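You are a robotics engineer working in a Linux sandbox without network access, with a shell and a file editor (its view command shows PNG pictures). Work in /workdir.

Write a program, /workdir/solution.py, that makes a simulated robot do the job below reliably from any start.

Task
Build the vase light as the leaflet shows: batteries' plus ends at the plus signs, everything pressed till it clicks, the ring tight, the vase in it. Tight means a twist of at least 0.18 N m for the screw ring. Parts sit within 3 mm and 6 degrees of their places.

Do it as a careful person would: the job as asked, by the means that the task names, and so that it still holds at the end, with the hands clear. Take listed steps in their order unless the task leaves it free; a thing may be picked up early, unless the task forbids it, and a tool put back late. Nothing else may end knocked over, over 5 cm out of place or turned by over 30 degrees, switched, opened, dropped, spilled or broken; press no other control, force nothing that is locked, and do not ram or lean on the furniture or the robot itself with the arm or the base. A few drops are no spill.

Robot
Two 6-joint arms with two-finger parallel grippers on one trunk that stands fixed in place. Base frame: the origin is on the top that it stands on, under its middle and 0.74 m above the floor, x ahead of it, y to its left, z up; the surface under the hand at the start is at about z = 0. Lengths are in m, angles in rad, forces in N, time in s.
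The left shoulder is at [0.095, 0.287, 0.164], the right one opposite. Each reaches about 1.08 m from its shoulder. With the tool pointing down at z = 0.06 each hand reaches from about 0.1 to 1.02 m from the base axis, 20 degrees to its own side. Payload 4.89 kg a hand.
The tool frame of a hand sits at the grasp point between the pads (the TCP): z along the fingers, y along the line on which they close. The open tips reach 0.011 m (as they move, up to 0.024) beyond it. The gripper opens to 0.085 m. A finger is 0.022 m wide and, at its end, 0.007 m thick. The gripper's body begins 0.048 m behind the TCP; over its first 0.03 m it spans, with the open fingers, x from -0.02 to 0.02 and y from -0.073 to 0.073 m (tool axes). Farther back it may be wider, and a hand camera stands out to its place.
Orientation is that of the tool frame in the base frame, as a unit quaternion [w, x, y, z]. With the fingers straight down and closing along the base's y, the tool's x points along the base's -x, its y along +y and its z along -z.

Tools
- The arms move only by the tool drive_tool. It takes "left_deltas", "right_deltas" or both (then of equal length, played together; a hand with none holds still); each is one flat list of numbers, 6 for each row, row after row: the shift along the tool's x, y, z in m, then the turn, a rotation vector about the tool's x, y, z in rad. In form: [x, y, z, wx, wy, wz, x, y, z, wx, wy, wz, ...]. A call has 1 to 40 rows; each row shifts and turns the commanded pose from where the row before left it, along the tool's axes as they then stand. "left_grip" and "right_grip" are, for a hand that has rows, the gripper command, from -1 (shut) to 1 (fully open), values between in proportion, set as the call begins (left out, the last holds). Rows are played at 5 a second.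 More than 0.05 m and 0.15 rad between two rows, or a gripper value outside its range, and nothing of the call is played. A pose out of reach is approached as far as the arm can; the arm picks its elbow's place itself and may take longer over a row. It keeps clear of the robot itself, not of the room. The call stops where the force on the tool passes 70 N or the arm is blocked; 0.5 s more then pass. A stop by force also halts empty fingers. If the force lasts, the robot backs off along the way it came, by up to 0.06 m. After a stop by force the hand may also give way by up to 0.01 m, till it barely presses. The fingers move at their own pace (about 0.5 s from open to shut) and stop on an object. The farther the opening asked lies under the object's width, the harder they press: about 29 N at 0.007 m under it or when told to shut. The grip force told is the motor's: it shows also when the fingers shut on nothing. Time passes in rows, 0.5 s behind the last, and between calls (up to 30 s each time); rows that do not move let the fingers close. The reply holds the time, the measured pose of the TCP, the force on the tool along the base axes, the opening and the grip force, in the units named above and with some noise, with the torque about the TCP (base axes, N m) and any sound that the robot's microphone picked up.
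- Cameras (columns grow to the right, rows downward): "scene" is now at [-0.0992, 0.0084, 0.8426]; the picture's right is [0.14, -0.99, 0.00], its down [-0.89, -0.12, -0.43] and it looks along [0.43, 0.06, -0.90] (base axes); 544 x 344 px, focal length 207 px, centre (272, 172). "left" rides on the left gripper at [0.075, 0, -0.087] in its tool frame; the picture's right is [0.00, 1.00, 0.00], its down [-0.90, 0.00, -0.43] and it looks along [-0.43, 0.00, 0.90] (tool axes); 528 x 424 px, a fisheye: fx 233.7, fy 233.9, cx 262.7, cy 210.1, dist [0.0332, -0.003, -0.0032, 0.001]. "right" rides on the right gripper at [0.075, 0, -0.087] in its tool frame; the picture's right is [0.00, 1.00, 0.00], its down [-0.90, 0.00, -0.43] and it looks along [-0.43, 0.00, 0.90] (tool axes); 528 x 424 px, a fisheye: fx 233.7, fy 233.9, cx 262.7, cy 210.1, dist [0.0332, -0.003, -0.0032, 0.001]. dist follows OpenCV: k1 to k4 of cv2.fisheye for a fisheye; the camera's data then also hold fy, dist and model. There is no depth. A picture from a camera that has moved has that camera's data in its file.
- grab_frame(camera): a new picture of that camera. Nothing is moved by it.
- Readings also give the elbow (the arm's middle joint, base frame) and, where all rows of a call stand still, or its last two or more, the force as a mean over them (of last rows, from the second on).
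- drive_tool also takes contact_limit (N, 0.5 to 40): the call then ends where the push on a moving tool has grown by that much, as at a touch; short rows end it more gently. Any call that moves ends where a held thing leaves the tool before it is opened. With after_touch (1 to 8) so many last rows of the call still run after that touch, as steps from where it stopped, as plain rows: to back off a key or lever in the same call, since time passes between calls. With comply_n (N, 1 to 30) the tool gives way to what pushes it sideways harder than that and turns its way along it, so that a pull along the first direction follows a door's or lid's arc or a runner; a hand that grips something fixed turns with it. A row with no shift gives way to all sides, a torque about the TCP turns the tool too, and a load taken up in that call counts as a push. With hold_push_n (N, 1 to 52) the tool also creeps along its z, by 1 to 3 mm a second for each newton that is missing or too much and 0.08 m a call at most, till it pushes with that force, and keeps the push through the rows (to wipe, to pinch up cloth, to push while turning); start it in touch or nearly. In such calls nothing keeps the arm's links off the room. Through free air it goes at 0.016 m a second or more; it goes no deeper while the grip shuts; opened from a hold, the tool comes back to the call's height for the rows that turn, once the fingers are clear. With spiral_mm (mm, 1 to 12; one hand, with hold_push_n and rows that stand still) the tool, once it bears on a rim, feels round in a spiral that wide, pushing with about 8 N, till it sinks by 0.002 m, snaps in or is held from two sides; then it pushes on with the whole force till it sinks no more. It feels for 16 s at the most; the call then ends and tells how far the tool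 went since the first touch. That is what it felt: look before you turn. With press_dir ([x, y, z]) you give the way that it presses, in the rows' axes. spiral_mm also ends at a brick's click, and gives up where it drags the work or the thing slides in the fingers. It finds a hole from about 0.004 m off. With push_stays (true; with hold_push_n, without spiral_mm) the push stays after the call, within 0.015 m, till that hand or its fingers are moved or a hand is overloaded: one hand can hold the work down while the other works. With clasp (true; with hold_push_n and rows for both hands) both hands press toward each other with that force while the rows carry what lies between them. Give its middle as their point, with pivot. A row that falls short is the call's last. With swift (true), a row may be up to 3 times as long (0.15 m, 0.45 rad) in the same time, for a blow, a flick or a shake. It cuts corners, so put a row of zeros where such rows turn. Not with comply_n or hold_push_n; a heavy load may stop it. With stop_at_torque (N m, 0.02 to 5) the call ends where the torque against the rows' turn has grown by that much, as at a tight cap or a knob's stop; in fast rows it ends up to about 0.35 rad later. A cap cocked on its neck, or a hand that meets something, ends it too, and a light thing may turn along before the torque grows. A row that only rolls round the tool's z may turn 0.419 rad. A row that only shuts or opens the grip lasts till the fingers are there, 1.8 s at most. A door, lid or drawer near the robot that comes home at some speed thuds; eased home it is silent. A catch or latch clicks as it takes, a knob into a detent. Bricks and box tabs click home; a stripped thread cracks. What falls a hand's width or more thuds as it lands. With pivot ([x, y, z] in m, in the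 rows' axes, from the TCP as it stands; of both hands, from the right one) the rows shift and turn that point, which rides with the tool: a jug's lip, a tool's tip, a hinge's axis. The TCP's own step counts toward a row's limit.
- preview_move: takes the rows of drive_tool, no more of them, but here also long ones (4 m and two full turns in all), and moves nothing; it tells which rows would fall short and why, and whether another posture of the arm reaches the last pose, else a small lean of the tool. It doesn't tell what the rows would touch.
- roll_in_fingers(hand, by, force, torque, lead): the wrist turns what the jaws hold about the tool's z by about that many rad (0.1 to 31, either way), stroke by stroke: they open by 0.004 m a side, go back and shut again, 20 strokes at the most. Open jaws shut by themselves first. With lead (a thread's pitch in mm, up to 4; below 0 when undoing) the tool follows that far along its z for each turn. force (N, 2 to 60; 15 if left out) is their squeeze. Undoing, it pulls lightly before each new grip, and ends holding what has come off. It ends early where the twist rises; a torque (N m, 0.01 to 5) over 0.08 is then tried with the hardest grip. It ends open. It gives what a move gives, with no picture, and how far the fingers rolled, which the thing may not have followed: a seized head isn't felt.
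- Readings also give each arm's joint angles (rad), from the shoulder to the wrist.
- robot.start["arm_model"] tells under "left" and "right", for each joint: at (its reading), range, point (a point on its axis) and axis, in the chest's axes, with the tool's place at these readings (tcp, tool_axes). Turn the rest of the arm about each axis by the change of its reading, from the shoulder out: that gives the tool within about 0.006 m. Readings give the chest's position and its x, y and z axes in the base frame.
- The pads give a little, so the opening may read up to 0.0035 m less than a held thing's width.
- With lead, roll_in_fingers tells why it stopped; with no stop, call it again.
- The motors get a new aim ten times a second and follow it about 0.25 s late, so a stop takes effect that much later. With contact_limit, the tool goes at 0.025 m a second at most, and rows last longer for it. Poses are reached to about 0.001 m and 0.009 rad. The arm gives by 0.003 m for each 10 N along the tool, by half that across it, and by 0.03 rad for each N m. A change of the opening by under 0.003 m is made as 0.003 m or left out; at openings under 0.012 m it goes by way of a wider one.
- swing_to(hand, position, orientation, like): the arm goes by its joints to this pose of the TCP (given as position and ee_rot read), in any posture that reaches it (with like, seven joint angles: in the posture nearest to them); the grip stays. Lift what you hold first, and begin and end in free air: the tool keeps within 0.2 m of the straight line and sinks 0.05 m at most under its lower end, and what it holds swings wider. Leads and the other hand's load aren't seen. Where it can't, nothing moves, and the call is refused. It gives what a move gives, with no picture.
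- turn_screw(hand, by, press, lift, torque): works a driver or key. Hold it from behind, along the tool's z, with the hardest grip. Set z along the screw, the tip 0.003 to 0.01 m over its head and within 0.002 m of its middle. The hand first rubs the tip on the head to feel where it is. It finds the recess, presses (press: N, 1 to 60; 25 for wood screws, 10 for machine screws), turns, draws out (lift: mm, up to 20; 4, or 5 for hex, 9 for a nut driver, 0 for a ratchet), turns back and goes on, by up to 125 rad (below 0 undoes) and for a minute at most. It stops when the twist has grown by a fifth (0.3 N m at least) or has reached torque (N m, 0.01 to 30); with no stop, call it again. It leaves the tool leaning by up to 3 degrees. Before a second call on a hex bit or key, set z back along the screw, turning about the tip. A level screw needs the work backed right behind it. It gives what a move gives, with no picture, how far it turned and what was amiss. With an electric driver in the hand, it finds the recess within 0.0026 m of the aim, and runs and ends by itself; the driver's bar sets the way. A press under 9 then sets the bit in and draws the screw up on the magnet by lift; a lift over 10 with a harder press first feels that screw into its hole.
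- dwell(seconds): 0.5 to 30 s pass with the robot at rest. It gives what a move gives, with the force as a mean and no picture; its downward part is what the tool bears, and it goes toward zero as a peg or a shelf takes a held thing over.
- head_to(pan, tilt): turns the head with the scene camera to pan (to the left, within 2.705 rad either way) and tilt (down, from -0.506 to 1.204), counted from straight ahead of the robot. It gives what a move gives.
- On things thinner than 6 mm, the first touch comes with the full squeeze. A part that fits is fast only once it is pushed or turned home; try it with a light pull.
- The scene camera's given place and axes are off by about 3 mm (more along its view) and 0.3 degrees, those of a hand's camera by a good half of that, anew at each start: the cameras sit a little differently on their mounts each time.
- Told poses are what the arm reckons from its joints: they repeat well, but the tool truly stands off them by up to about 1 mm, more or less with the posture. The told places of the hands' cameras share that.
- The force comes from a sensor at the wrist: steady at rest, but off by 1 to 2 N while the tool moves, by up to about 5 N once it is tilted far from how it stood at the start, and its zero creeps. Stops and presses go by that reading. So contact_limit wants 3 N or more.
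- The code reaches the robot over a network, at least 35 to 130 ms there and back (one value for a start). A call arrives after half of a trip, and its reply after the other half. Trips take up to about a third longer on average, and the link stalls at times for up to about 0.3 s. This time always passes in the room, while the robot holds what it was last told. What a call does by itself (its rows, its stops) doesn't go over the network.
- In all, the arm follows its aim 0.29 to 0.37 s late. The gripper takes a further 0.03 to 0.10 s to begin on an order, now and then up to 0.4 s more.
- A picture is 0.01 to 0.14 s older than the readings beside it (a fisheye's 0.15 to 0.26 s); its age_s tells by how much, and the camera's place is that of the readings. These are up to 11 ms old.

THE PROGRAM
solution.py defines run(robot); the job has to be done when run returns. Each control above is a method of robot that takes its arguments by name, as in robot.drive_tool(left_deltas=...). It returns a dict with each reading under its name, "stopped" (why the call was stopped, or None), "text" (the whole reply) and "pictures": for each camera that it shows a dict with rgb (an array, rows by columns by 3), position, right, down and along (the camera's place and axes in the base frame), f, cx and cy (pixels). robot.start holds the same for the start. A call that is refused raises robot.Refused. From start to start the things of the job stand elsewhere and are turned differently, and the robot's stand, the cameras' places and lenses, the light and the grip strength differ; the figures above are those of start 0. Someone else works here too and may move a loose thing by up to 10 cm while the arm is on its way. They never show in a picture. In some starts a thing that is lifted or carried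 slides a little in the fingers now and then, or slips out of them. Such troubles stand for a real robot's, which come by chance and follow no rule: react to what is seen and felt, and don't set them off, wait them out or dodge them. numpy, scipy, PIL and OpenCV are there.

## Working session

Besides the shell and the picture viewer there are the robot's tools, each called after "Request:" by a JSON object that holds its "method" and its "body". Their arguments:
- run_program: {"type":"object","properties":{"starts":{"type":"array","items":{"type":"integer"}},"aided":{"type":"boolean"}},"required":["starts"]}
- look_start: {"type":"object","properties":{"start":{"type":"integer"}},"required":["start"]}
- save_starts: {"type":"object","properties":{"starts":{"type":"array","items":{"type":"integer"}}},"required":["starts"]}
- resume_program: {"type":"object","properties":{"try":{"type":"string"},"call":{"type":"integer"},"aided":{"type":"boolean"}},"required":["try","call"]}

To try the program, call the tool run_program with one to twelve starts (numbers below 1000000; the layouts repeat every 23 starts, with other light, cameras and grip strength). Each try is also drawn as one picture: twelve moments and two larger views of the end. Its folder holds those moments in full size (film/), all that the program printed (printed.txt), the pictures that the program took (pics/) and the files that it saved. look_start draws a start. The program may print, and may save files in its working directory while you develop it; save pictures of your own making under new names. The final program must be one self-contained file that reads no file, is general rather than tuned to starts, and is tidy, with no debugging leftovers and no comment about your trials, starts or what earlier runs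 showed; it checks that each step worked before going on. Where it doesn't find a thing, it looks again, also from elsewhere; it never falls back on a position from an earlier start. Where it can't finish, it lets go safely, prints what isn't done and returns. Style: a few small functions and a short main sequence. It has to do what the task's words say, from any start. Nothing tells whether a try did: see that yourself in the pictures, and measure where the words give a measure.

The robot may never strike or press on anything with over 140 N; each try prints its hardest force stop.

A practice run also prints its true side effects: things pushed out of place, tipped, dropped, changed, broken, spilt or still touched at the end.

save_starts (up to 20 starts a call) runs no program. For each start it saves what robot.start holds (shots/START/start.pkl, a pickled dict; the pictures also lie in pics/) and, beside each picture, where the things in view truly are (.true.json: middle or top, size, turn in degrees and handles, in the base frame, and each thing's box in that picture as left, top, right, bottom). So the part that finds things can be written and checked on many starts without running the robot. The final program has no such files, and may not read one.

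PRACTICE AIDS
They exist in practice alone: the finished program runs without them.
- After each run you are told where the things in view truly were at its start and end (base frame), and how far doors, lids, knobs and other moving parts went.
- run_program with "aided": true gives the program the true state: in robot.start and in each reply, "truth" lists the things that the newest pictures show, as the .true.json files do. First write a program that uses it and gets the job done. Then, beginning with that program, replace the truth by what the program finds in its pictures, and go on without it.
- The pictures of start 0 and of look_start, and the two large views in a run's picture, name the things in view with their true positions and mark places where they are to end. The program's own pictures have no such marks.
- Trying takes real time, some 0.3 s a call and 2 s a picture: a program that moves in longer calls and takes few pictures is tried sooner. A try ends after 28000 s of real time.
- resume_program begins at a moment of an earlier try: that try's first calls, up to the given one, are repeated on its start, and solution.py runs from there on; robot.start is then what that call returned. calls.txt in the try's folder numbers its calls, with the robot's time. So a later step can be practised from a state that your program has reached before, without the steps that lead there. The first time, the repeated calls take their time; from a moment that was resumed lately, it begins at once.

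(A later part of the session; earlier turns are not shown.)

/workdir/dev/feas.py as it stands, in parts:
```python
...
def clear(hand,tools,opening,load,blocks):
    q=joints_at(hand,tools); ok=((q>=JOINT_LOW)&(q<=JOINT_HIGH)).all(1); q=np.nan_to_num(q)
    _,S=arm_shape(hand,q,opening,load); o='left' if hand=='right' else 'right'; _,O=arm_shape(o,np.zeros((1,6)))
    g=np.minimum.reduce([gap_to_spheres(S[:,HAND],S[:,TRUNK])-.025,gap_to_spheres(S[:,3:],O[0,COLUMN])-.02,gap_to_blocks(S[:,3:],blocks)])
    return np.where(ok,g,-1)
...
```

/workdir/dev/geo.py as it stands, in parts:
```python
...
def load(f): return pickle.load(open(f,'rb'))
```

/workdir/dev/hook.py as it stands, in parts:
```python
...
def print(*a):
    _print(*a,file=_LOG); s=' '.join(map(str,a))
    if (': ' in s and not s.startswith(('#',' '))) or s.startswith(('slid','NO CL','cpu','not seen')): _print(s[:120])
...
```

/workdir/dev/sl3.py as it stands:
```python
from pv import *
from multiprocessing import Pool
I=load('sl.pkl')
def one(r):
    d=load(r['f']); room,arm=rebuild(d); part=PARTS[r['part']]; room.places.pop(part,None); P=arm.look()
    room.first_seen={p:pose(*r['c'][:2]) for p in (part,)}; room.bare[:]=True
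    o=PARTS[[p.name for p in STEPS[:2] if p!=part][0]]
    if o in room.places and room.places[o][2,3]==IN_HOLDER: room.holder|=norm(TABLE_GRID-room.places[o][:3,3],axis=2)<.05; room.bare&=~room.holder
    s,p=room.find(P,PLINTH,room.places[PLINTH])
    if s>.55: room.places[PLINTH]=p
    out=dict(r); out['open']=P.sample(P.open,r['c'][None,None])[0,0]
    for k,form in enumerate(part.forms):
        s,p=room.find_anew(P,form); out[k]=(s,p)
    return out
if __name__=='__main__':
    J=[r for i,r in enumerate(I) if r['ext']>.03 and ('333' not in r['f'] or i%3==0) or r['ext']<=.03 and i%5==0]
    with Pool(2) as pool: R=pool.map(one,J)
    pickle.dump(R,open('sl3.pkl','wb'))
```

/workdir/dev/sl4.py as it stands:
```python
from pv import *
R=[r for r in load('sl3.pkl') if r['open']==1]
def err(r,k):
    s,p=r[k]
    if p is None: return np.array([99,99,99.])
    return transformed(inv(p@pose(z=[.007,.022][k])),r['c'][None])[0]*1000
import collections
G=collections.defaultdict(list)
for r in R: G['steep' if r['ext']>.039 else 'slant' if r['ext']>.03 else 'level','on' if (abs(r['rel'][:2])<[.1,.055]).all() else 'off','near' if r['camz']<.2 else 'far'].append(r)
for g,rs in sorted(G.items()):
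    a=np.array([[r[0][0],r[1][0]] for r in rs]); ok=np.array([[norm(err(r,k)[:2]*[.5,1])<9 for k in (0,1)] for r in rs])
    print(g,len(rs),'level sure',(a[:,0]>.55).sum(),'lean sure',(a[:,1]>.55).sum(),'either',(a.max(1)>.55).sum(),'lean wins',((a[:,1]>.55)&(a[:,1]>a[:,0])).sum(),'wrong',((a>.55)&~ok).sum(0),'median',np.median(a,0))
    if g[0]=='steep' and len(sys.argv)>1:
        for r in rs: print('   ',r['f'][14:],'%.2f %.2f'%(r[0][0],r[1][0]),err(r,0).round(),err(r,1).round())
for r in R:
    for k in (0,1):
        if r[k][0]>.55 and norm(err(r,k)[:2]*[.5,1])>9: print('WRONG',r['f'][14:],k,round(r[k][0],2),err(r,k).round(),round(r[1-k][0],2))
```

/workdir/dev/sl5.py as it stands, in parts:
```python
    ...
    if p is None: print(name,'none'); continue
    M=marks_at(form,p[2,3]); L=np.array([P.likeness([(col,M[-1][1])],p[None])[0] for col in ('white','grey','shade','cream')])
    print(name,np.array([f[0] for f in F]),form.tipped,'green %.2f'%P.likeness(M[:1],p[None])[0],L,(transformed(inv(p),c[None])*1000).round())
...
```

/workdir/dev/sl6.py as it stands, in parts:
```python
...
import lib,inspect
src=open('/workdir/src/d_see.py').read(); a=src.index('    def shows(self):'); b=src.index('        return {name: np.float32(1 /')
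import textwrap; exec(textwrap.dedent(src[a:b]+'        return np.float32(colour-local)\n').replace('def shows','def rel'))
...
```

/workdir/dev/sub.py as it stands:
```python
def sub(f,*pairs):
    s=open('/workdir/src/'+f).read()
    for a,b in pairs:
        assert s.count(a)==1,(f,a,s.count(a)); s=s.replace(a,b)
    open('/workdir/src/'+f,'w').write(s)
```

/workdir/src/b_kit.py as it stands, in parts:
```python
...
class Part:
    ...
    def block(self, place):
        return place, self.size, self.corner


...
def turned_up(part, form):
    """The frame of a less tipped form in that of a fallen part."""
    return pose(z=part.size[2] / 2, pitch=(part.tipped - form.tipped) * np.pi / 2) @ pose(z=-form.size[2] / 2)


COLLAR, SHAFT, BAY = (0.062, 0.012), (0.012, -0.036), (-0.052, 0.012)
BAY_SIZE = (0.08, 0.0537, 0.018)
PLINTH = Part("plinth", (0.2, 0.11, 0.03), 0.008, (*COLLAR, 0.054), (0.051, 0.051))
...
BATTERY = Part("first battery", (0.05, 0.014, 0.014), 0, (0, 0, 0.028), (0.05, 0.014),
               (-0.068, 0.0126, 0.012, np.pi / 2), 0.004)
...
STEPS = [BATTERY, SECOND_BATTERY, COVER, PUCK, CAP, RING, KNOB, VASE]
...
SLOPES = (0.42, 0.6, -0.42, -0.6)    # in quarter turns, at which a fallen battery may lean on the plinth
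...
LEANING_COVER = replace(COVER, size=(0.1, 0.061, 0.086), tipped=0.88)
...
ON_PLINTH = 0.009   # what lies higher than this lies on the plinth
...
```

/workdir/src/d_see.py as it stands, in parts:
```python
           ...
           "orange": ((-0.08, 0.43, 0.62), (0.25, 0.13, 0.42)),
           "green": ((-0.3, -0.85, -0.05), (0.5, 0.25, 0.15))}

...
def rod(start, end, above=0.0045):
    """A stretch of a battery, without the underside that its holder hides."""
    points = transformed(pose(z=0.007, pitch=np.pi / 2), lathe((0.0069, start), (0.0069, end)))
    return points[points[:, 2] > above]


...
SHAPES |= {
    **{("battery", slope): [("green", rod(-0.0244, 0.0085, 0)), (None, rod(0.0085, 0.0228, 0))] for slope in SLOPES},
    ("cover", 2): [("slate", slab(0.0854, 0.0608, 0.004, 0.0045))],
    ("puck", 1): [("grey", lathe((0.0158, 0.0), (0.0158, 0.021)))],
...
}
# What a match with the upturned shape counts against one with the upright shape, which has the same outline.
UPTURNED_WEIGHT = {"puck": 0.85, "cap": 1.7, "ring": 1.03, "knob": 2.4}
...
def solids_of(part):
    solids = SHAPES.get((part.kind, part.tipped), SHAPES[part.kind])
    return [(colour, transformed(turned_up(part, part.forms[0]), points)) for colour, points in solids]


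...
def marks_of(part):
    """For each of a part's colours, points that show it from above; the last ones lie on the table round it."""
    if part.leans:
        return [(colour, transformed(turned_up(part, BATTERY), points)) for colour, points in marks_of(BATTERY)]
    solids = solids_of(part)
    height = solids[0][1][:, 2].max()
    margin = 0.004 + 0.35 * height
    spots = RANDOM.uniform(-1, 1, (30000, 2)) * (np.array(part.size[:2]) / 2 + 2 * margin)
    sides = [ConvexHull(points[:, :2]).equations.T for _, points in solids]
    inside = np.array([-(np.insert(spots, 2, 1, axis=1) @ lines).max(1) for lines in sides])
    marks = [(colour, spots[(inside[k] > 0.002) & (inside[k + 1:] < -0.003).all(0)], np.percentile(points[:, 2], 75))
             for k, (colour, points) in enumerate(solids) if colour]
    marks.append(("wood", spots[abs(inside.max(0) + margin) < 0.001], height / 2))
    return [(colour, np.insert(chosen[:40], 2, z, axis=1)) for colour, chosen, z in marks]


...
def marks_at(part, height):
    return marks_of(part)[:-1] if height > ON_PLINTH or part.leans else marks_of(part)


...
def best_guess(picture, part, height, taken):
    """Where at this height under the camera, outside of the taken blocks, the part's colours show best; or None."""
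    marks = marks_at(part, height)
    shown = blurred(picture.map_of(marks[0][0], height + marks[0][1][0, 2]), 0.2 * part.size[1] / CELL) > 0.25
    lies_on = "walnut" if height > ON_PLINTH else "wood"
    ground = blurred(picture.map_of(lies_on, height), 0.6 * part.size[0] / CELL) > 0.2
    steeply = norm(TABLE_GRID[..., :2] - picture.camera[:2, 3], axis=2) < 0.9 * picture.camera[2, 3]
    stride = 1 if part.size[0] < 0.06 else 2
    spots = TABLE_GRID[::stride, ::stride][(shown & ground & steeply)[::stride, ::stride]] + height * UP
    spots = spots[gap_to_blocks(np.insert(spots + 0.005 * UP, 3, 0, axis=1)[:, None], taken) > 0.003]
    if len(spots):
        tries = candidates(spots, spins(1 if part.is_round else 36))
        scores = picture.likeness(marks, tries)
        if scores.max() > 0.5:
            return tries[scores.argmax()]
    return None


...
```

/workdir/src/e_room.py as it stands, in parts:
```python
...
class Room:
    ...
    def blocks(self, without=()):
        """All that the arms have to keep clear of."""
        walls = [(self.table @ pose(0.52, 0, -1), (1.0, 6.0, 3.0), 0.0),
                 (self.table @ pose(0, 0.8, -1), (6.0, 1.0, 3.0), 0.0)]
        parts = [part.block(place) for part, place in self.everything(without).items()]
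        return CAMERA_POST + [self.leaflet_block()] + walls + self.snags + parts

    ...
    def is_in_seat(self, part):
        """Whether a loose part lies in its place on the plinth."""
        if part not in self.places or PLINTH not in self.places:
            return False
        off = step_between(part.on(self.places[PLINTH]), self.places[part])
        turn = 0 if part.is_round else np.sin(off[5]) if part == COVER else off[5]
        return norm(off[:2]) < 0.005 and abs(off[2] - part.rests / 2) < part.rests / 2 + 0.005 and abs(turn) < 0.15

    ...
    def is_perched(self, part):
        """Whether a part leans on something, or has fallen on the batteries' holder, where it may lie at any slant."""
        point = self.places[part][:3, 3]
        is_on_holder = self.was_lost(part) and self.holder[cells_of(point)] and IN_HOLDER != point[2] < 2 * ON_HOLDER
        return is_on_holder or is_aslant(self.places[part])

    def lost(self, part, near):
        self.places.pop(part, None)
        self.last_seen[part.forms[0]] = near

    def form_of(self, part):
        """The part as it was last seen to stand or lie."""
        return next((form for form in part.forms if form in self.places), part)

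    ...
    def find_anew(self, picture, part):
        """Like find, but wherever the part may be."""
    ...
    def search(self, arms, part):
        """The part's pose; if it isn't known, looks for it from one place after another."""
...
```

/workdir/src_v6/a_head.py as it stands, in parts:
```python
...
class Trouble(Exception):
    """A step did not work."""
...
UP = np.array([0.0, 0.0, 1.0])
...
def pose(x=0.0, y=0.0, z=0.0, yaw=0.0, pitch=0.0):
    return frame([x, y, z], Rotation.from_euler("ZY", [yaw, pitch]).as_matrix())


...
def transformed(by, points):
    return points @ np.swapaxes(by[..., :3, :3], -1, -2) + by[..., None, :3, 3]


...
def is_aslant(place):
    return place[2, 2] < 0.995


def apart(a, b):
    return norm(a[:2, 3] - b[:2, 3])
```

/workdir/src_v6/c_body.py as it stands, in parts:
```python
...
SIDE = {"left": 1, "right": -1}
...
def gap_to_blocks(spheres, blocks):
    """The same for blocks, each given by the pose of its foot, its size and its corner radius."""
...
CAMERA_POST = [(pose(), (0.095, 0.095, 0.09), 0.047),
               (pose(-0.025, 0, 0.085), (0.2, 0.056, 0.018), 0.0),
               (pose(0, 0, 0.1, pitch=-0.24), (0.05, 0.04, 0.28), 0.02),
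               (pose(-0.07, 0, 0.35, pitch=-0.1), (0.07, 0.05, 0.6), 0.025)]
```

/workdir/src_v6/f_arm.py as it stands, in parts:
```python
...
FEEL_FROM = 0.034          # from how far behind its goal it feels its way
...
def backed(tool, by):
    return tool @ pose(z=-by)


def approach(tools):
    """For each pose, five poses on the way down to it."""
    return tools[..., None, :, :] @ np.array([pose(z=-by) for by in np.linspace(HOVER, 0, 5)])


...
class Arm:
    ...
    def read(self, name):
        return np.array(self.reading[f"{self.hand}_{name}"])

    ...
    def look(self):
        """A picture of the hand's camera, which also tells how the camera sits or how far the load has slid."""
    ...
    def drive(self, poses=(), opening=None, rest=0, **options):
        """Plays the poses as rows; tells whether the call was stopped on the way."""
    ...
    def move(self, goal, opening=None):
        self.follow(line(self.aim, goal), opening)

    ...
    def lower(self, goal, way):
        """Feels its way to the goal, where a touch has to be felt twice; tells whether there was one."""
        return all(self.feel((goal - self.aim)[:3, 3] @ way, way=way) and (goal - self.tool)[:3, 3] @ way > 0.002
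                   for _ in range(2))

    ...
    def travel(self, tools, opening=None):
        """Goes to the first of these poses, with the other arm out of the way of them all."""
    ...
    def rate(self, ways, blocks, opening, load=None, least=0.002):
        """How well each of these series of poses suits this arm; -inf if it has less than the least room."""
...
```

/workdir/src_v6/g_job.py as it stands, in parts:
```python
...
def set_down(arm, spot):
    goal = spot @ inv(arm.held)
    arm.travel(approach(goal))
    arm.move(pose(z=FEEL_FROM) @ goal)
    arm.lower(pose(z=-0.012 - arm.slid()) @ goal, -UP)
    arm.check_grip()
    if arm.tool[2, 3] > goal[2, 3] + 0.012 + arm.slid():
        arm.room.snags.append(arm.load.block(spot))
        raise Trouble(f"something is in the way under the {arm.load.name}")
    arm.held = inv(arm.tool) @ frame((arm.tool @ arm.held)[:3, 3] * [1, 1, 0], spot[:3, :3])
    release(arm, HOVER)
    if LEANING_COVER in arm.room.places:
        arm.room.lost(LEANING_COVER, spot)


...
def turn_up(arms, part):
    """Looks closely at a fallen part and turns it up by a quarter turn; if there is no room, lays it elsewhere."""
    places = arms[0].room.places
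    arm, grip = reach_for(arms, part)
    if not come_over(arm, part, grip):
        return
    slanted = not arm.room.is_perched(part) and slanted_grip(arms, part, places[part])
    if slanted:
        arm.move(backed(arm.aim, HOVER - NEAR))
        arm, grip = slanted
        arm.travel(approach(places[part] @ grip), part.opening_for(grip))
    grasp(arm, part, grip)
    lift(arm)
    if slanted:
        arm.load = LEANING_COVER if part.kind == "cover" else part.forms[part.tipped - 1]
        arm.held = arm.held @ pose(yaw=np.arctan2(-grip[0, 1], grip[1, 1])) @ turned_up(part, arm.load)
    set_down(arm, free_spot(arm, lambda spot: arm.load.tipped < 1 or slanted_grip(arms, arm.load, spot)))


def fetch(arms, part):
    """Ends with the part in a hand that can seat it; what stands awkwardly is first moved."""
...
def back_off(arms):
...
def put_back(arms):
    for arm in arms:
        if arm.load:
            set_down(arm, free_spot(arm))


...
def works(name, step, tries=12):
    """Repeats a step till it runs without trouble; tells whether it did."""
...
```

```bash
cd /workdir/dev; export OMP_NUM_THREADS=1 OPENBLAS_NUM_THREADS=1; python3 - <<'EOF'
from sub import sub
sub('d_see.py',
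('''    if part.leans:
        return [(colour, transformed(turned_up(part, BATTERY), points)) for colour, points in marks_of(BATTERY)]
''',''),
('''    return marks_of(part)[:-1] if height > ON_PLINTH or part.leans else marks_of(part)
''','''    if part.leans:
        return [(colour, transformed(turned_up(part, BATTERY), points))
                for (colour, _), (_, points) in zip(solids_of(part), marks_of(BATTERY))]
    return marks_of(part)[:-1] if height > ON_PLINTH else marks_of(part)
'''),
('''    **{("battery", slope): [("green", rod(-0.0244, 0.0085, 0)), (None, rod(0.0085, 0.0228, 0))] for slope in SLOPES},
''','''    **{("battery", slope): [("moss", rod(-0.0244, 0.0085, 0)), ("pale", rod(0.0085, 0.0228, 0))] for slope in SLOPES},
'''),
('''           "green": (''','''           "pale": ((0.05, -0.1, -0.2), (0.35, 0.05, 0.06)),
           "moss": ((-0.55, -0.75, 0.05), (0.5, 0.3, 0.15)),
           "green": ('''),
('height + marks[0][1][0, 2])','height + marks[0][1][:, 2].mean())'))
EOF
sed -i "s/('white','grey','shade','cream')/('pale',)/" sl5.py; python3 sl5.py
```

```text
/076_left.png [0.41 0.73 0.63 0.38 0.57] 0.42 green 0.95 [0.82] [[ 1. -0. 21.]]
/080_left.png [0.14 0.69 0.31 0.4  0.51] 0.42 green 0.94 [0.76] [[ 2.  0. 21.]]
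083_right.png [0.42 0.77 0.69 0.   0.  ] 0.42 green 0.95 [0.85] [[-0.  3. 21.]]
/102_left.png [0.46 0.69 0.79 0.24 0.13] 0.6 green 0.95 [0.76] [[ 1.  1. 21.]]
109_right.png [0.5  0.79 0.83 0.33 0.  ] 0.6 green 0.95 [0.87] [[-1.  1. 21.]]
/128_left.png [0.53 0.87 0.78 0.72 0.7 ] 0.42 green 0.95 [0.88] [[ 0.  1. 21.]]
038_start266/50 [0.18 0.66 0.77 0.45 0.23] 0.6 green 0.91 [0.85] [[-1.  0. 23.]]
038_start266/54 [0.2  0.74 0.92 0.22 0.62] 0.6 green 0.92 [0.92] [[-2.  0. 23.]]
038_start266/58 [0.35 0.55 0.75 0.36 0.45] 0.6 green 0.86 [0.83] [[-0.  1. 23.]]
038_start266/60 [0.24 0.38 0.71 0.23 0.15] 0.6 green 0.76 [0.72] [[ 0.  1. 23.]]
038_start266/67 [0.16 0.36 0.48 0.   0.27] 0.6 green 0.77 [0.71] [[-0. -1. 23.]]
038_start266/69 none
050_start333/68 [0.1  0.89 0.75 0.   0.  ] 0.42 green 0.94 [0.9] [[-2. -0. 22.]]
050_start333/70 [0.04 0.42 0.14 0.33 0.32] 0.42 green 0.81 [0.41] [[ 1.  3. 22.]]
050_start333/85 [0.26 0.9  0.61 0.62 0.65] 0.42 green 0.96 [0.91] [[ 1. -0. 22.]]
050_start333/89 [0.22 0.8  0.71 0.19 0.71] 0.42 green 0.95 [0.88] [[ 1. -1. 22.]]
044_start8/371 [0.7  0.48 0.33 0.51 0.26] -0.42 green 0.82 [0.59] [[-9. -4. 19.]]
045_start10/306 [0.43 0.29 0.39 0.27 0.36] 0.6 green 0.81 [0.66] [[ 0. -6. 20.]]
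045_start16/231 [0.71 0.46 0.51 0.83 0.8 ] -0.42 green 0.96 [0.82] [[-1.  0. 21.]]
045_start16/233 [0.37 0.34 0.34 0.7  0.28] -0.42 green 0.95 [0.83] [[-2.  0. 21.]]
```

View /tmp/a.png

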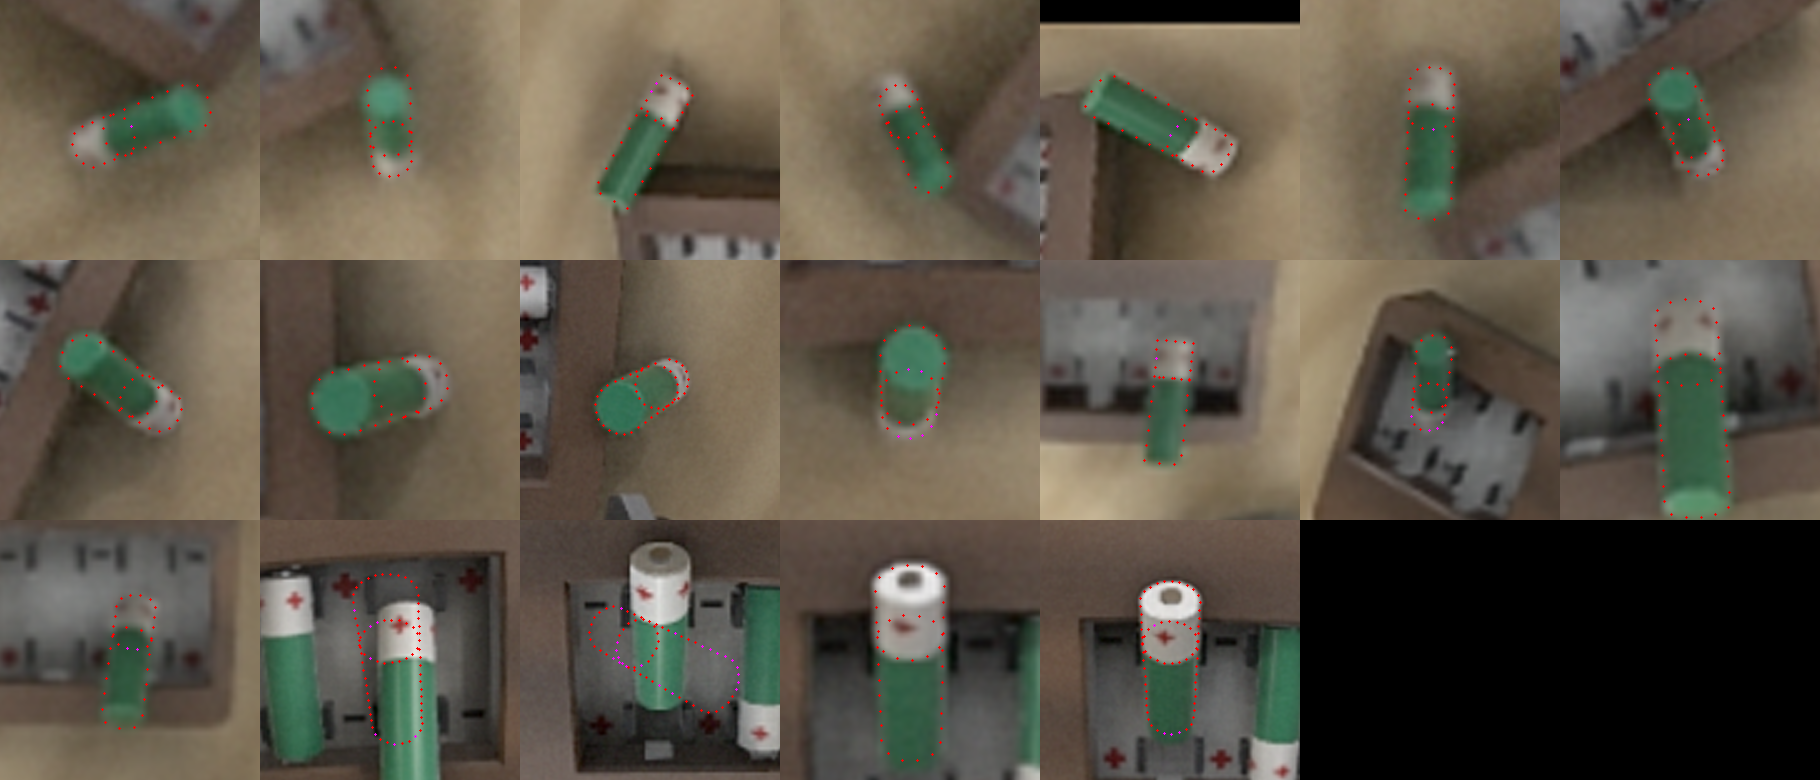

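```bash
cd /workdir/dev; export OMP_NUM_THREADS=1 OPENBLAS_NUM_THREADS=1; python3 - <<'EOF'
from sub import sub
sub('d_see.py',
('''    **{("battery", slope): [("moss", rod(-0.0244, 0.0085, 0)), ("pale", rod(0.0085, 0.0228, 0))] for slope in SLOPES},
''','''    **{("battery", slope): [("moss", rod(-0.0244, 0.0085, 0)), ("pale" if slope > 0 else "white", rod(0.0085, 0.0228, 0))]
       for slope in SLOPES},
'''))
EOF
python3 - <<'EOF'
s=open('sl3.py').read()
s=s.replace('''    for k,form in enumerate(part.forms):
        s,p=room.find_anew(P,form); out[k]=(s,p)
''','''    import time; t=time.process_time(); F=[(*room.find_anew(P,form),form.tipped) for form in part.forms]; out[0]=F[0][:2]; b=max(F[1:],key=sureness); out[1]=b[:2]; out['form']=b[2]; out['t']=time.process_time()-t
''').replace("i%5==0","i%3==0")
open('sl3.py','w').write(s)
EOF
time python3 sl3.py; python3 sl4.py; python3 - <<'EOF'
from pv import *
R=[r for r in load('sl3.pkl') if r['open']==1]
print('time',np.mean([r['t'] for r in R]))
for r in R:
    if r['ext']<.03 and r[1][0]>max(.55,r[0][0]): print(r['f'][14:],r['ext'].__round__(3),(r['rel']*1000).round(),'%.2f %.2f'%(r[0][0],r[1][0]),r['form'],round(r['camz'],2))
for r in R:
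    if r['ext']>.03 and max(r[1][0],r[0][0])<.55: print('miss',r['f'][14:],r['ext'].__round__(3),(r['rel']*1000).round(),'%.2f %.2f'%(r[0][0],r[1][0]),r['form'],round(r['camz'],2))
EOF
```

```text
('level', 'off', 'far') 188 level sure 135 lean sure 19 either 136 lean wins 4 wrong [0 0] median [0.86 0.  ]
('level', 'off', 'near') 79 level sure 77 lean sure 1 either 77 lean wins 0 wrong [0 0] median [0.85 0.  ]
('level', 'on', 'far') 33 level sure 33 lean sure 25 either 33 lean wins 0 wrong [0 0] median [0.9  0.66]
('level', 'on', 'near') 29 level sure 22 lean sure 7 either 25 lean wins 3 wrong [1 0] median [0.61 0.47]
('slant', 'on', 'far') 82 level sure 73 lean sure 74 either 81 lean wins 39 wrong [0 1] median [0.72 0.7 ]
('slant', 'on', 'near') 37 level sure 15 lean sure 20 either 26 lean wins 17 wrong [0 0] median [0.53 0.57]
('steep', 'off', 'far') 7 level sure 0 lean sure 5 either 5 lean wins 5 wrong [0 0] median [0.15 0.73]
('steep', 'off', 'near') 1 level sure 0 lean sure 1 either 1 lean wins 1 wrong [0 0] median [0.3  0.68]
('steep', 'on', 'far') 27 level sure 8 lean sure 25 either 25 lean wins 24 wrong [0 0] median [0.44 0.8 ]
('steep', 'on', 'near') 3 level sure 1 lean sure 1 either 2 lean wins 1 wrong [0 0] median [0.39 0.54]
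WRONG 040_start313/p031.pkl 0 0.74 [-21.   1.   7.] 0.63
WRONG 050_start324/p070.pkl 1 0.55 [-11.  18.  -4.] 0.67
time 0.33345666083950626
044_start9/p336.pkl 0.019 [-20.  10.  23.] 0.47 0.56 0.42 0.18
044_start9/p386.pkl 0.019 [-19.  10.  23.] 0.51 0.59 -0.6 0.18
045_start10/p193.pkl 0.026 [-68.  12.  25.] 0.54 0.62 0.42 0.18
045_start9/p081.pkl 0.016 [-62.  68.   7.] 0.57 0.77 0.6 0.26
054_start329/p057.pkl 0.017 [127.  46.   7.] 0.77 0.79 0.42 0.39
054_start335/p079.pkl 0.016 [-125.   37.    7.] 0.11 0.66 -0.6 0.25
054_start339/p023.pkl 0.016 [-126.   30.    7.] 0.72 0.77 0.42 0.24
miss 038_start266/p067.pkl 0.049 [-40.  68.  23.] 0.15 0.46 0.42 0.28
miss 038_start266/p078.pkl 0.049 [-40.  67.  23.] 0.13 0.40 0.6 0.27
miss 045_start16/p181.pkl 0.038 [-34.  22.  29.] 0.34 0.33 -0.42 0.18
miss 045_start16/p233.pkl 0.043 [-35.  -3.  31.] 0.37 0.54 -0.42 0.18
miss 045_start2/p071.pkl 0.031 [-69.  13.  26.] 0.49 0.32 -0.42 0.18
miss 045_start22/p130.pkl 0.038 [-35.  23.  29.] 0.47 0.44 -0.42 0.18
miss 045_start9/p160.pkl 0.038 [-68.  19.  29.] 0.53 0.52 -0.42 0.17
miss 050_start324/p072.pkl 0.036 [-69.  17.  28.] 0.44 0.39 -0.6 0.17
miss 050_start327/p108.pkl 0.039 [-24.   2.  30.] 0.48 0.43 0.6 0.18
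miss 050_start327/p268.pkl 0.038 [-36.   1.  29.] 0.46 0.44 -0.6 0.18
miss 050_start330/p195.pkl 0.039 [-37.  22.  29.] 0.48 0.53 0.6 0.18
miss 050_start332/p200.pkl 0.038 [-39.  15.  28.] 0.50 0.51 -0.42 0.39
miss 050_start333/p233.pkl 0.042 [-65.  31.  32.] 0.06 0.53 0.42 0.45
miss 050_start333/p253.pkl 0.042 [-64.  31.  32.] 0.04 0.43 0.42 0.39
miss 050_start336/p066.pkl 0.037 [-67.   3.  29.] 0.54 0.44 -0.6 0.18
miss 050_start336/p143.pkl 0.035 [-76.   8.  27.] 0.34 0.44 0.42 0.18
miss 050_start337/p068.pkl 0.038 [-66.  22.  29.] 0.41 0.47 -0.6 0.18
real	2m14.880s
user	4m20.329s
sys	0m2.804s
```

```bash
cd /workdir/dev; export OMP_NUM_THREADS=1 OPENBLAS_NUM_THREADS=1; python3 - <<'EOF'
from sub import sub
sub('d_see.py',
('''    **{("battery", slope): [("moss", rod(-0.0244, 0.0085, 0)), ("pale" if slope > 0 else "white", rod(0.0085, 0.0228, 0))]
       for slope in SLOPES},
''',''),
('''# What a match with the upturned''','''SHAPES |= {("battery", slope): [("moss", rod(-0.0244, 0.0085, 0)),
                                ("pale" if slope > 0 else "white", rod(0.0085, 0.0228, 0))] for slope in SLOPES}
# What a match with the upturned'''))
sub('e_room.py',('return is_on_holder or is_aslant(self.places[part])','return is_on_holder or part.leans or is_aslant(self.places[part])'))
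sub('g_job.py',
('''    goal = spot @ inv(arm.held)
    arm.travel(approach(goal))
    arm.move(pose(z=FEEL_FROM) @ goal)''','''    part, goal = arm.load, spot @ inv(arm.held)
    arm.travel(approach(goal))
    arm.move(pose(z=FEEL_FROM) @ goal)'''),
('''        arm.room.snags.append(arm.load.block(spot))
        raise Trouble(f"something is in the way under the {arm.load.name}")''','''        arm.room.snags.append(part.block(spot))
        raise Trouble(f"something is in the way under the {part.name}")'''),
('''    if LEANING_COVER in arm.room.places:
        arm.room.lost(LEANING_COVER, spot)
''','''    if part.leans:      # it has tipped over
        arm.room.lost(part, spot)
'''),
('''turns it up by a quarter turn; if there is no room, lays it elsewhere."""''','''turns it up by a quarter turn; if it can't, lays it elsewhere."""'''))
EOF
cat > tilt.py <<'EOF'

# ---- practice only: leaves batteries leaning on the plinth's edge and on the bay's rim
def print(*a):
    _print(*a,file=_LOG)
    if str(a[0]).startswith(('RESULT',)): _print(*a)
def _core_run(robot):
    room = Room(robot)
    room.arms = arms = [Arm(robot, hand, room) for hand in SIDE]
    arms[0].other, arms[1].other = arms[1], arms[0]
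    works("survey", room.survey)
    R=np.random.default_rng(int(np.asarray(robot.start['pictures']['scene']['rgb'])[:50].sum()))
    used=[0]; out=[]
    def get(part,tried):
        used[0]=tried
        if tried%4==3: room.snags.clear(); room.barred.clear()
        back_off(arms); put_back(arms)
        for _ in range(6):
            if room.form_of(part).tipped: turn_up(arms, room.form_of(part))
        room.search(arms,PLINTH); room.search(arms,part)
        if not room.is_in_seat(part): fetch(arms,part)
    for part in STEPS[:2]:
      for inner in (0,0,1):
        if not any(a.load for a in arms) and not works(part.name,partial(get,part)): print('RESULT: failed after slip'); return
        if not any(a.load for a in arms): break
        arm=[a for a in arms if a.load][0]; pl=room.search(arms,PLINTH)
        for _ in range(200):
            side=R.integers(4); half=np.array(BAY_SIZE[:2] if inner else PLINTH.size[:2])/2; h=half[::-1] if side%2 else half
            edge=pl@(pose(*BAY) if inner else pose())@pose(yaw=side*np.pi/2)@pose(h[0],R.uniform(-.85,.85)*h[1],0,np.pi*inner+R.uniform(-.6,.6))
            at=edge@pose(R.uniform(.003,.008) if inner else R.uniform(.004,.011),0,.0315,np.pi*R.integers(2))
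            if not inner and apart(at,pl@pose(*COLLAR))<.05 or gap_to_blocks(np.append(at[:3,3],0)[None,None],CAMERA_POST)[0]<.07: continue
            T=at@inv(arm.held); m=arm.rate(approach(T[None])[:,2:],room.blocks(without=[PLINTH]),arm.opening,arm.load)
            if np.isfinite(m).any(): break
        def drop(tried):
            arm.travel(approach(T)); arm.move(backed(T,.02)); arm.lower(T,-UP)
        if not works('drop',drop,1): continue
        arm.drive(opening=arm.opening+.012,rest=2); arm.load=None; room.lost(part,arm.tool); arm.move(backed(T,.12)); arm.look(); n=robot.n
        t=min([t for t in robot.truth if t['name']=='battery'],key=lambda t:norm(np.subtract(t['centre'],at[:3,3])))
        ok=works(part.name,partial(get,part))
        out.append(f"{'in' if inner else 'out'}{round((t['foot_top_z'][1]-t['foot_top_z'][0])*1000)}@{n}:{used[0] if ok else 'FAIL'}/{robot.n-n}")
        if not ok: print('RESULT:',*out); return
      out.append(works(part.name,partial(fit,arms,part)))
    print('RESULT:',*out)
EOF
bash build.sh tilt
```

```text
1765 solution.py
```

Request:
{"method": "run_program", "body": {"starts": [324,326,328,330,333,351], "aided": true}}

```text
start 324: the program ran to its end; ended at 525 s after 283 calls; force stops 0; side effects: none; picture: runs/056_start324/film.png
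truly, at the start (base frame, m): walnut plinth middle [0.179, -0.071, 0.021], turned -161.0 degrees; diffuser cap middle [0.162, -0.364, 0.008], turned 15.0 degrees; orange bud vase middle [0.355, -0.116, 0.058], turned -180.0 degrees; battery middle [0.214, 0.216, 0.015], turned -82.0 degrees; battery middle [0.22, 0.172, 0.015], turned -82.0 degrees; battery cover middle [0.326, 0.136, 0.01], turned 167.0 degrees; lamp puck middle [0.33, -0.3, 0.012], turned -126.0 degrees; screw ring middle [0.314, -0.369, 0.016], turned -177.0 degrees; leaflet middle [0.559, -0.285, 0.133], turned -78.0 degrees
truly, at the end (base frame, m): walnut plinth middle [0.179, -0.072, 0.021], turned -162.0 degrees; diffuser cap middle [0.162, -0.364, 0.008], turned 15.0 degrees; orange bud vase middle [0.355, -0.116, 0.058], turned -180.0 degrees; battery middle [0.217, -0.072, 0.019], turned 19.0 degrees; battery middle [0.247, -0.061, 0.019], turned 18.0 degrees; battery cover middle [0.326, 0.136, 0.01], turned 167.0 degrees; lamp puck middle [0.33, -0.3, 0.012], turned -126.0 degrees; screw ring middle [0.314, -0.369, 0.016], turned -177.0 degrees; dimmer knob middle [0.078, 0.289, 0.009], turned 45.0 degrees; cell holder middle [0.217, 0.195, 0.006], turned -82.0 degrees; leaflet middle [0.559, -0.285, 0.133], turned -78.0 degrees
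RESULT: out48@22:1/30 out20@58:0/31 in42@95:1/35 True out20@181:0/13 out18@200:0/13 in27@219:0/34 True

start 326: the program ran to its end; ended at 645 s after 364 calls; force stops 0; side effects: none; picture: runs/056_start326/film.png
truly, at the start (base frame, m): walnut plinth middle [0.248, -0.095, 0.021], turned -21.0 degrees; diffuser cap middle [0.414, -0.172, 0.008], turned 26.0 degrees; orange bud vase middle [0.393, -0.352, 0.058], turned 9.0 degrees; battery middle [0.217, 0.249, 0.015], turned -97.0 degrees; battery middle [0.212, 0.205, 0.015], turned -97.0 degrees; battery cover middle [0.2, 0.428, 0.01], turned -87.0 degrees; lamp puck middle [0.211, 0.053, 0.012], turned -147.0 degrees; screw ring middle [0.05, -0.129, 0.016], turned -169.0 degrees; dimmer knob middle [0.325, 0.402, 0.009], turned -62.0 degrees; leaflet middle [0.634, -0.122, 0.133], turned -99.0 degrees
truly, at the end (base frame, m): walnut plinth middle [0.261, -0.16, 0.021], turned -50.0 degrees; diffuser cap middle [0.414, -0.172, 0.008], turned 26.0 degrees; orange bud vase middle [0.393, -0.352, 0.058], turned 9.0 degrees; battery middle [0.227, -0.1, 0.019], turned 130.0 degrees; battery middle [0.247, -0.124, 0.019], turned -50.0 degrees; battery cover middle [0.2, 0.428, 0.01], turned -87.0 degrees; lamp puck middle [0.211, 0.053, 0.012], turned -147.0 degrees; screw ring middle [0.05, -0.129, 0.016], turned -169.0 degrees; dimmer knob middle [0.325, 0.402, 0.009], turned -62.0 degrees; corner post middle [0.285, -0.715, 0.054], turned -90.0 degrees; corner post middle [0.285, -0.665, 0.054], turned -90.0 degrees; dome nut middle [0.208, -0.725, 0.009], turned -90.0 degrees; corner post middle [0.285, -0.615, 0.054], turned -90.0 degrees; lantern base middle [0.315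, -1.01, 0.061], turned -90.0 degrees; dome nut middle [0.208, -0.67, 0.009], turned -90.0 degrees; post holder middle [0.285, -0.64, 0.012], turned -90.0 degrees
RESULT: out53@23:2/32 out50@62:1/29 in43@97:5/59 True out16@233:1/42 out20@281:0/12 in20@299:0/35 True

start 328: the program ran to its end; ended at 645 s after 359 calls; force stops 0; side effects: none; picture: runs/056_start328/film.png
truly, at the start (base frame, m): walnut plinth middle [0.23, 0.377, 0.021], turned -138.0 degrees; diffuser cap middle [0.058, 0.299, 0.008], turned 121.0 degrees; orange bud vase middle [0.212, 0.018, 0.058], turned -68.0 degrees; battery middle [0.308, 0.66, 0.015], turned -75.0 degrees; battery middle [0.319, 0.617, 0.015], turned -75.0 degrees; battery cover middle [0.112, 0.628, 0.01], turned 14.0 degrees; lamp puck middle [0.244, 0.195, 0.012], turned -107.0 degrees; screw ring middle [0.086, 0.145, 0.016], turned 63.0 degrees; dimmer knob middle [0.171, 0.772, 0.009], turned -83.0 degrees; lantern roof middle [0.41, -0.27, 0.028], turned -90.0 degrees; cell holder middle [0.313, 0.64, 0.006], turned -75.0 degrees; corner post middle [0.285, -0.265, 0.054], turned -90.0 degrees; corner post middle [0.285, -0.315, 0.054], turned -90.0 degrees; corner post middle [0.285, -0.215, 0.054], turned -90.0 degrees; corner post middle [0.285, -0.165, 0.054], turned -90.0 degrees
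truly, at the end (base frame, m): walnut plinth middle [0.242, 0.356, 0.021], turned -134.0 degrees; diffuser cap middle [0.058, 0.299, 0.008], turned 121.0 degrees; orange bud vase middle [0.212, 0.018, 0.058], turned -68.0 degrees; battery middle [0.299, 0.397, 0.019], turned 46.0 degrees; battery middle [0.276, 0.374, 0.019], turned -134.0 degrees; battery cover middle [0.112, 0.628, 0.01], turned 14.0 degrees; lamp puck middle [0.244, 0.195, 0.012], turned -107.0 degrees; screw ring middle [0.086, 0.145, 0.016], turned 63.0 degrees; dimmer knob middle [0.171, 0.772, 0.009], turned -83.0 degrees; cell holder middle [0.313, 0.64, 0.006], turned -75.0 degrees; leaflet middle [0.621, 0.272, 0.133], turned -83.0 degrees
RESULT: out53@71:1/38 out14@115:0/15 in41@136:1/35 True out51@236:1/31 out19@273:0/14 in32@293:0/35 True

start 330: the program ran to its end; ended at 155 s after 108 calls; force stops 0; side effects: none; picture: runs/056_start330/film.png
truly, at the start (base frame, m): walnut plinth middle [0.192, -0.048, 0.021], turned 95.0 degrees; diffuser cap middle [0.298, -0.245, 0.008], turned -106.0 degrees; orange bud vase middle [0.3, -0.402, 0.058], turned -179.0 degrees; battery middle [0.336, 0.256, 0.015], turned -93.0 degrees; battery middle [0.334, 0.212, 0.015], turned -93.0 degrees; battery cover middle [0.221, 0.172, 0.01], turned -110.0 degrees; lamp puck middle [0.126, -0.232, 0.012], turned -93.0 degrees; screw ring middle [0.05, -0.172, 0.016], turned -112.0 degrees; dimmer knob middle [0.265, 0.34, 0.009], turned 165.0 degrees; leaflet middle [0.624, -0.115, 0.133], turned -98.0 degrees; cell holder middle [0.335, 0.235, 0.006], turned -93.0 degrees; corner post middle [0.285, -0.615, 0.054], turned -90.0 degrees
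truly, at the end (base frame, m): walnut plinth middle [0.192, -0.048, 0.021], turned 95.0 degrees; diffuser cap middle [0.298, -0.245, 0.008], turned -106.0 degrees; orange bud vase middle [0.3, -0.402, 0.058], turned -179.0 degrees; battery middle [0.336, 0.256, 0.015], turned -93.0 degrees; battery middle [0.125, -0.026, 0.025], turned -72.0 degrees; battery cover middle [0.221, 0.172, 0.01], turned -110.0 degrees; lamp puck middle [0.126, -0.232, 0.012], turned -93.0 degrees; screw ring middle [0.05, -0.172, 0.016], turned -112.0 degrees; dimmer knob middle [0.265, 0.34, 0.009], turned 165.0 degrees; leaflet middle [0.624, -0.115, 0.133], turned -98.0 degrees
RESULT: out52@23:FAIL/85

start 333: the program ran to its end; ended at 635 s after 367 calls; force stops 0; side effects: none; picture: runs/056_start333/film.png
truly, at the start (base frame, m): walnut plinth middle [0.183, -0.095, 0.021], turned 29.0 degrees; diffuser cap middle [0.353, -0.071, 0.008], turned 121.0 degrees; orange bud vase middle [0.356, -0.31, 0.058], turned 142.0 degrees; battery middle [0.357, 0.225, 0.015], turned -86.0 degrees; battery middle [0.36, 0.181, 0.015], turned -86.0 degrees; battery cover middle [0.196, 0.269, 0.01], turned -11.0 degrees; lamp puck middle [0.413, -0.187, 0.012], turned -125.0 degrees; screw ring middle [0.245, -0.477, 0.016], turned -128.0 degrees; dimmer knob middle [0.461, 0.063, 0.009], turned -80.0 degrees; leaflet middle [0.605, -0.226, 0.133], turned -91.0 degrees; cell holder middle [0.358, 0.204, 0.006], turned -86.0 degrees
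truly, at the end (base frame, m): walnut plinth middle [0.186, -0.036, 0.021], turned 56.0 degrees; diffuser cap middle [0.353, -0.071, 0.008], turned 121.0 degrees; orange bud vase middle [0.356, -0.31, 0.058], turned 142.0 degrees; battery middle [0.139, -0.086, 0.019], turned 56.0 degrees; battery middle [0.156, -0.059, 0.019], turned 56.0 degrees; battery cover middle [0.196, 0.269, 0.01], turned -11.0 degrees; lamp puck middle [0.413, -0.187, 0.012], turned -125.0 degrees; screw ring middle [0.245, -0.477, 0.016], turned -128.0 degrees; dome nut middle [0.208, -0.825, 0.009], turned -90.0 degrees; corner post middle [0.285, -0.815, 0.054], turned -90.0 degrees; dome nut middle [0.208, -0.77, 0.009], turned -90.0 degrees; corner post middle [0.285, -0.765, 0.054], turned -90.0 degrees; dome nut middle [0.208, -0.715, 0.009], turned -90.0 degrees; corner post middle [0.285, -0.715, 0.054], turned -90.0 degrees; post holder middle [0.285, -0.74, 0.012], turned -90.0 degrees; dome nut middle [0.208, -0.66, 0.009], turned -90.0 degrees
RESULT: out51@23:1/31 out52@60:2/33 in44@99:1/33 True out51@177:5/57 out50@240:1/32 in17@278:1/48 True

start 351: the program ran to its end; ended at 714 s after 366 calls; force stops 0; side effects: none; picture: runs/056_start351/film.png
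truly, at the start (base frame, m): walnut plinth middle [0.23, 0.377, 0.021], turned -138.0 degrees; diffuser cap middle [0.058, 0.299, 0.008], turned 121.0 degrees; orange bud vase middle [0.212, 0.018, 0.058], turned -68.0 degrees; battery middle [0.308, 0.66, 0.015], turned -75.0 degrees; battery middle [0.319, 0.617, 0.015], turned -75.0 degrees; battery cover middle [0.112, 0.628, 0.01], turned 14.0 degrees; lamp puck middle [0.244, 0.195, 0.012], turned -107.0 degrees; screw ring middle [0.086, 0.145, 0.016], turned 63.0 degrees; dimmer knob middle [0.171, 0.772, 0.009], turned -83.0 degrees; lantern roof middle [0.41, -0.27, 0.028], turned -90.0 degrees; corner post middle [0.285, -0.265, 0.054], turned -90.0 degrees; corner post middle [0.285, -0.315, 0.054], turned -90.0 degrees; corner post middle [0.285, -0.215, 0.054], turned -90.0 degrees; cell holder middle [0.313, 0.64, 0.006], turned -75.0 degrees; corner post middle [0.285, -0.165, 0.054], turned -90.0 degrees
truly, at the end (base frame, m): walnut plinth middle [0.273, 0.361, 0.021], turned -149.0 degrees; diffuser cap middle [0.058, 0.299, 0.008], turned 121.0 degrees; orange bud vase middle [0.212, 0.018, 0.058], turned -68.0 degrees; battery middle [0.31, 0.37, 0.019], turned -148.0 degrees; battery middle [0.337, 0.386, 0.019], turned 32.0 degrees; battery cover middle [0.112, 0.628, 0.01], turned 14.0 degrees; lamp puck middle [0.244, 0.195, 0.012], turned -107.0 degrees; screw ring middle [0.086, 0.145, 0.016], turned 63.0 degrees; cell holder middle [0.313, 0.64, 0.006], turned -75.0 degrees; leaflet middle [0.621, 0.272, 0.133], turned -83.0 degrees
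RESULT: out54@39:2/49 out18@94:0/13 in42@115:0/34 True out48@230:2/47 out14@283:0/14 in42@303:1/35 True
```

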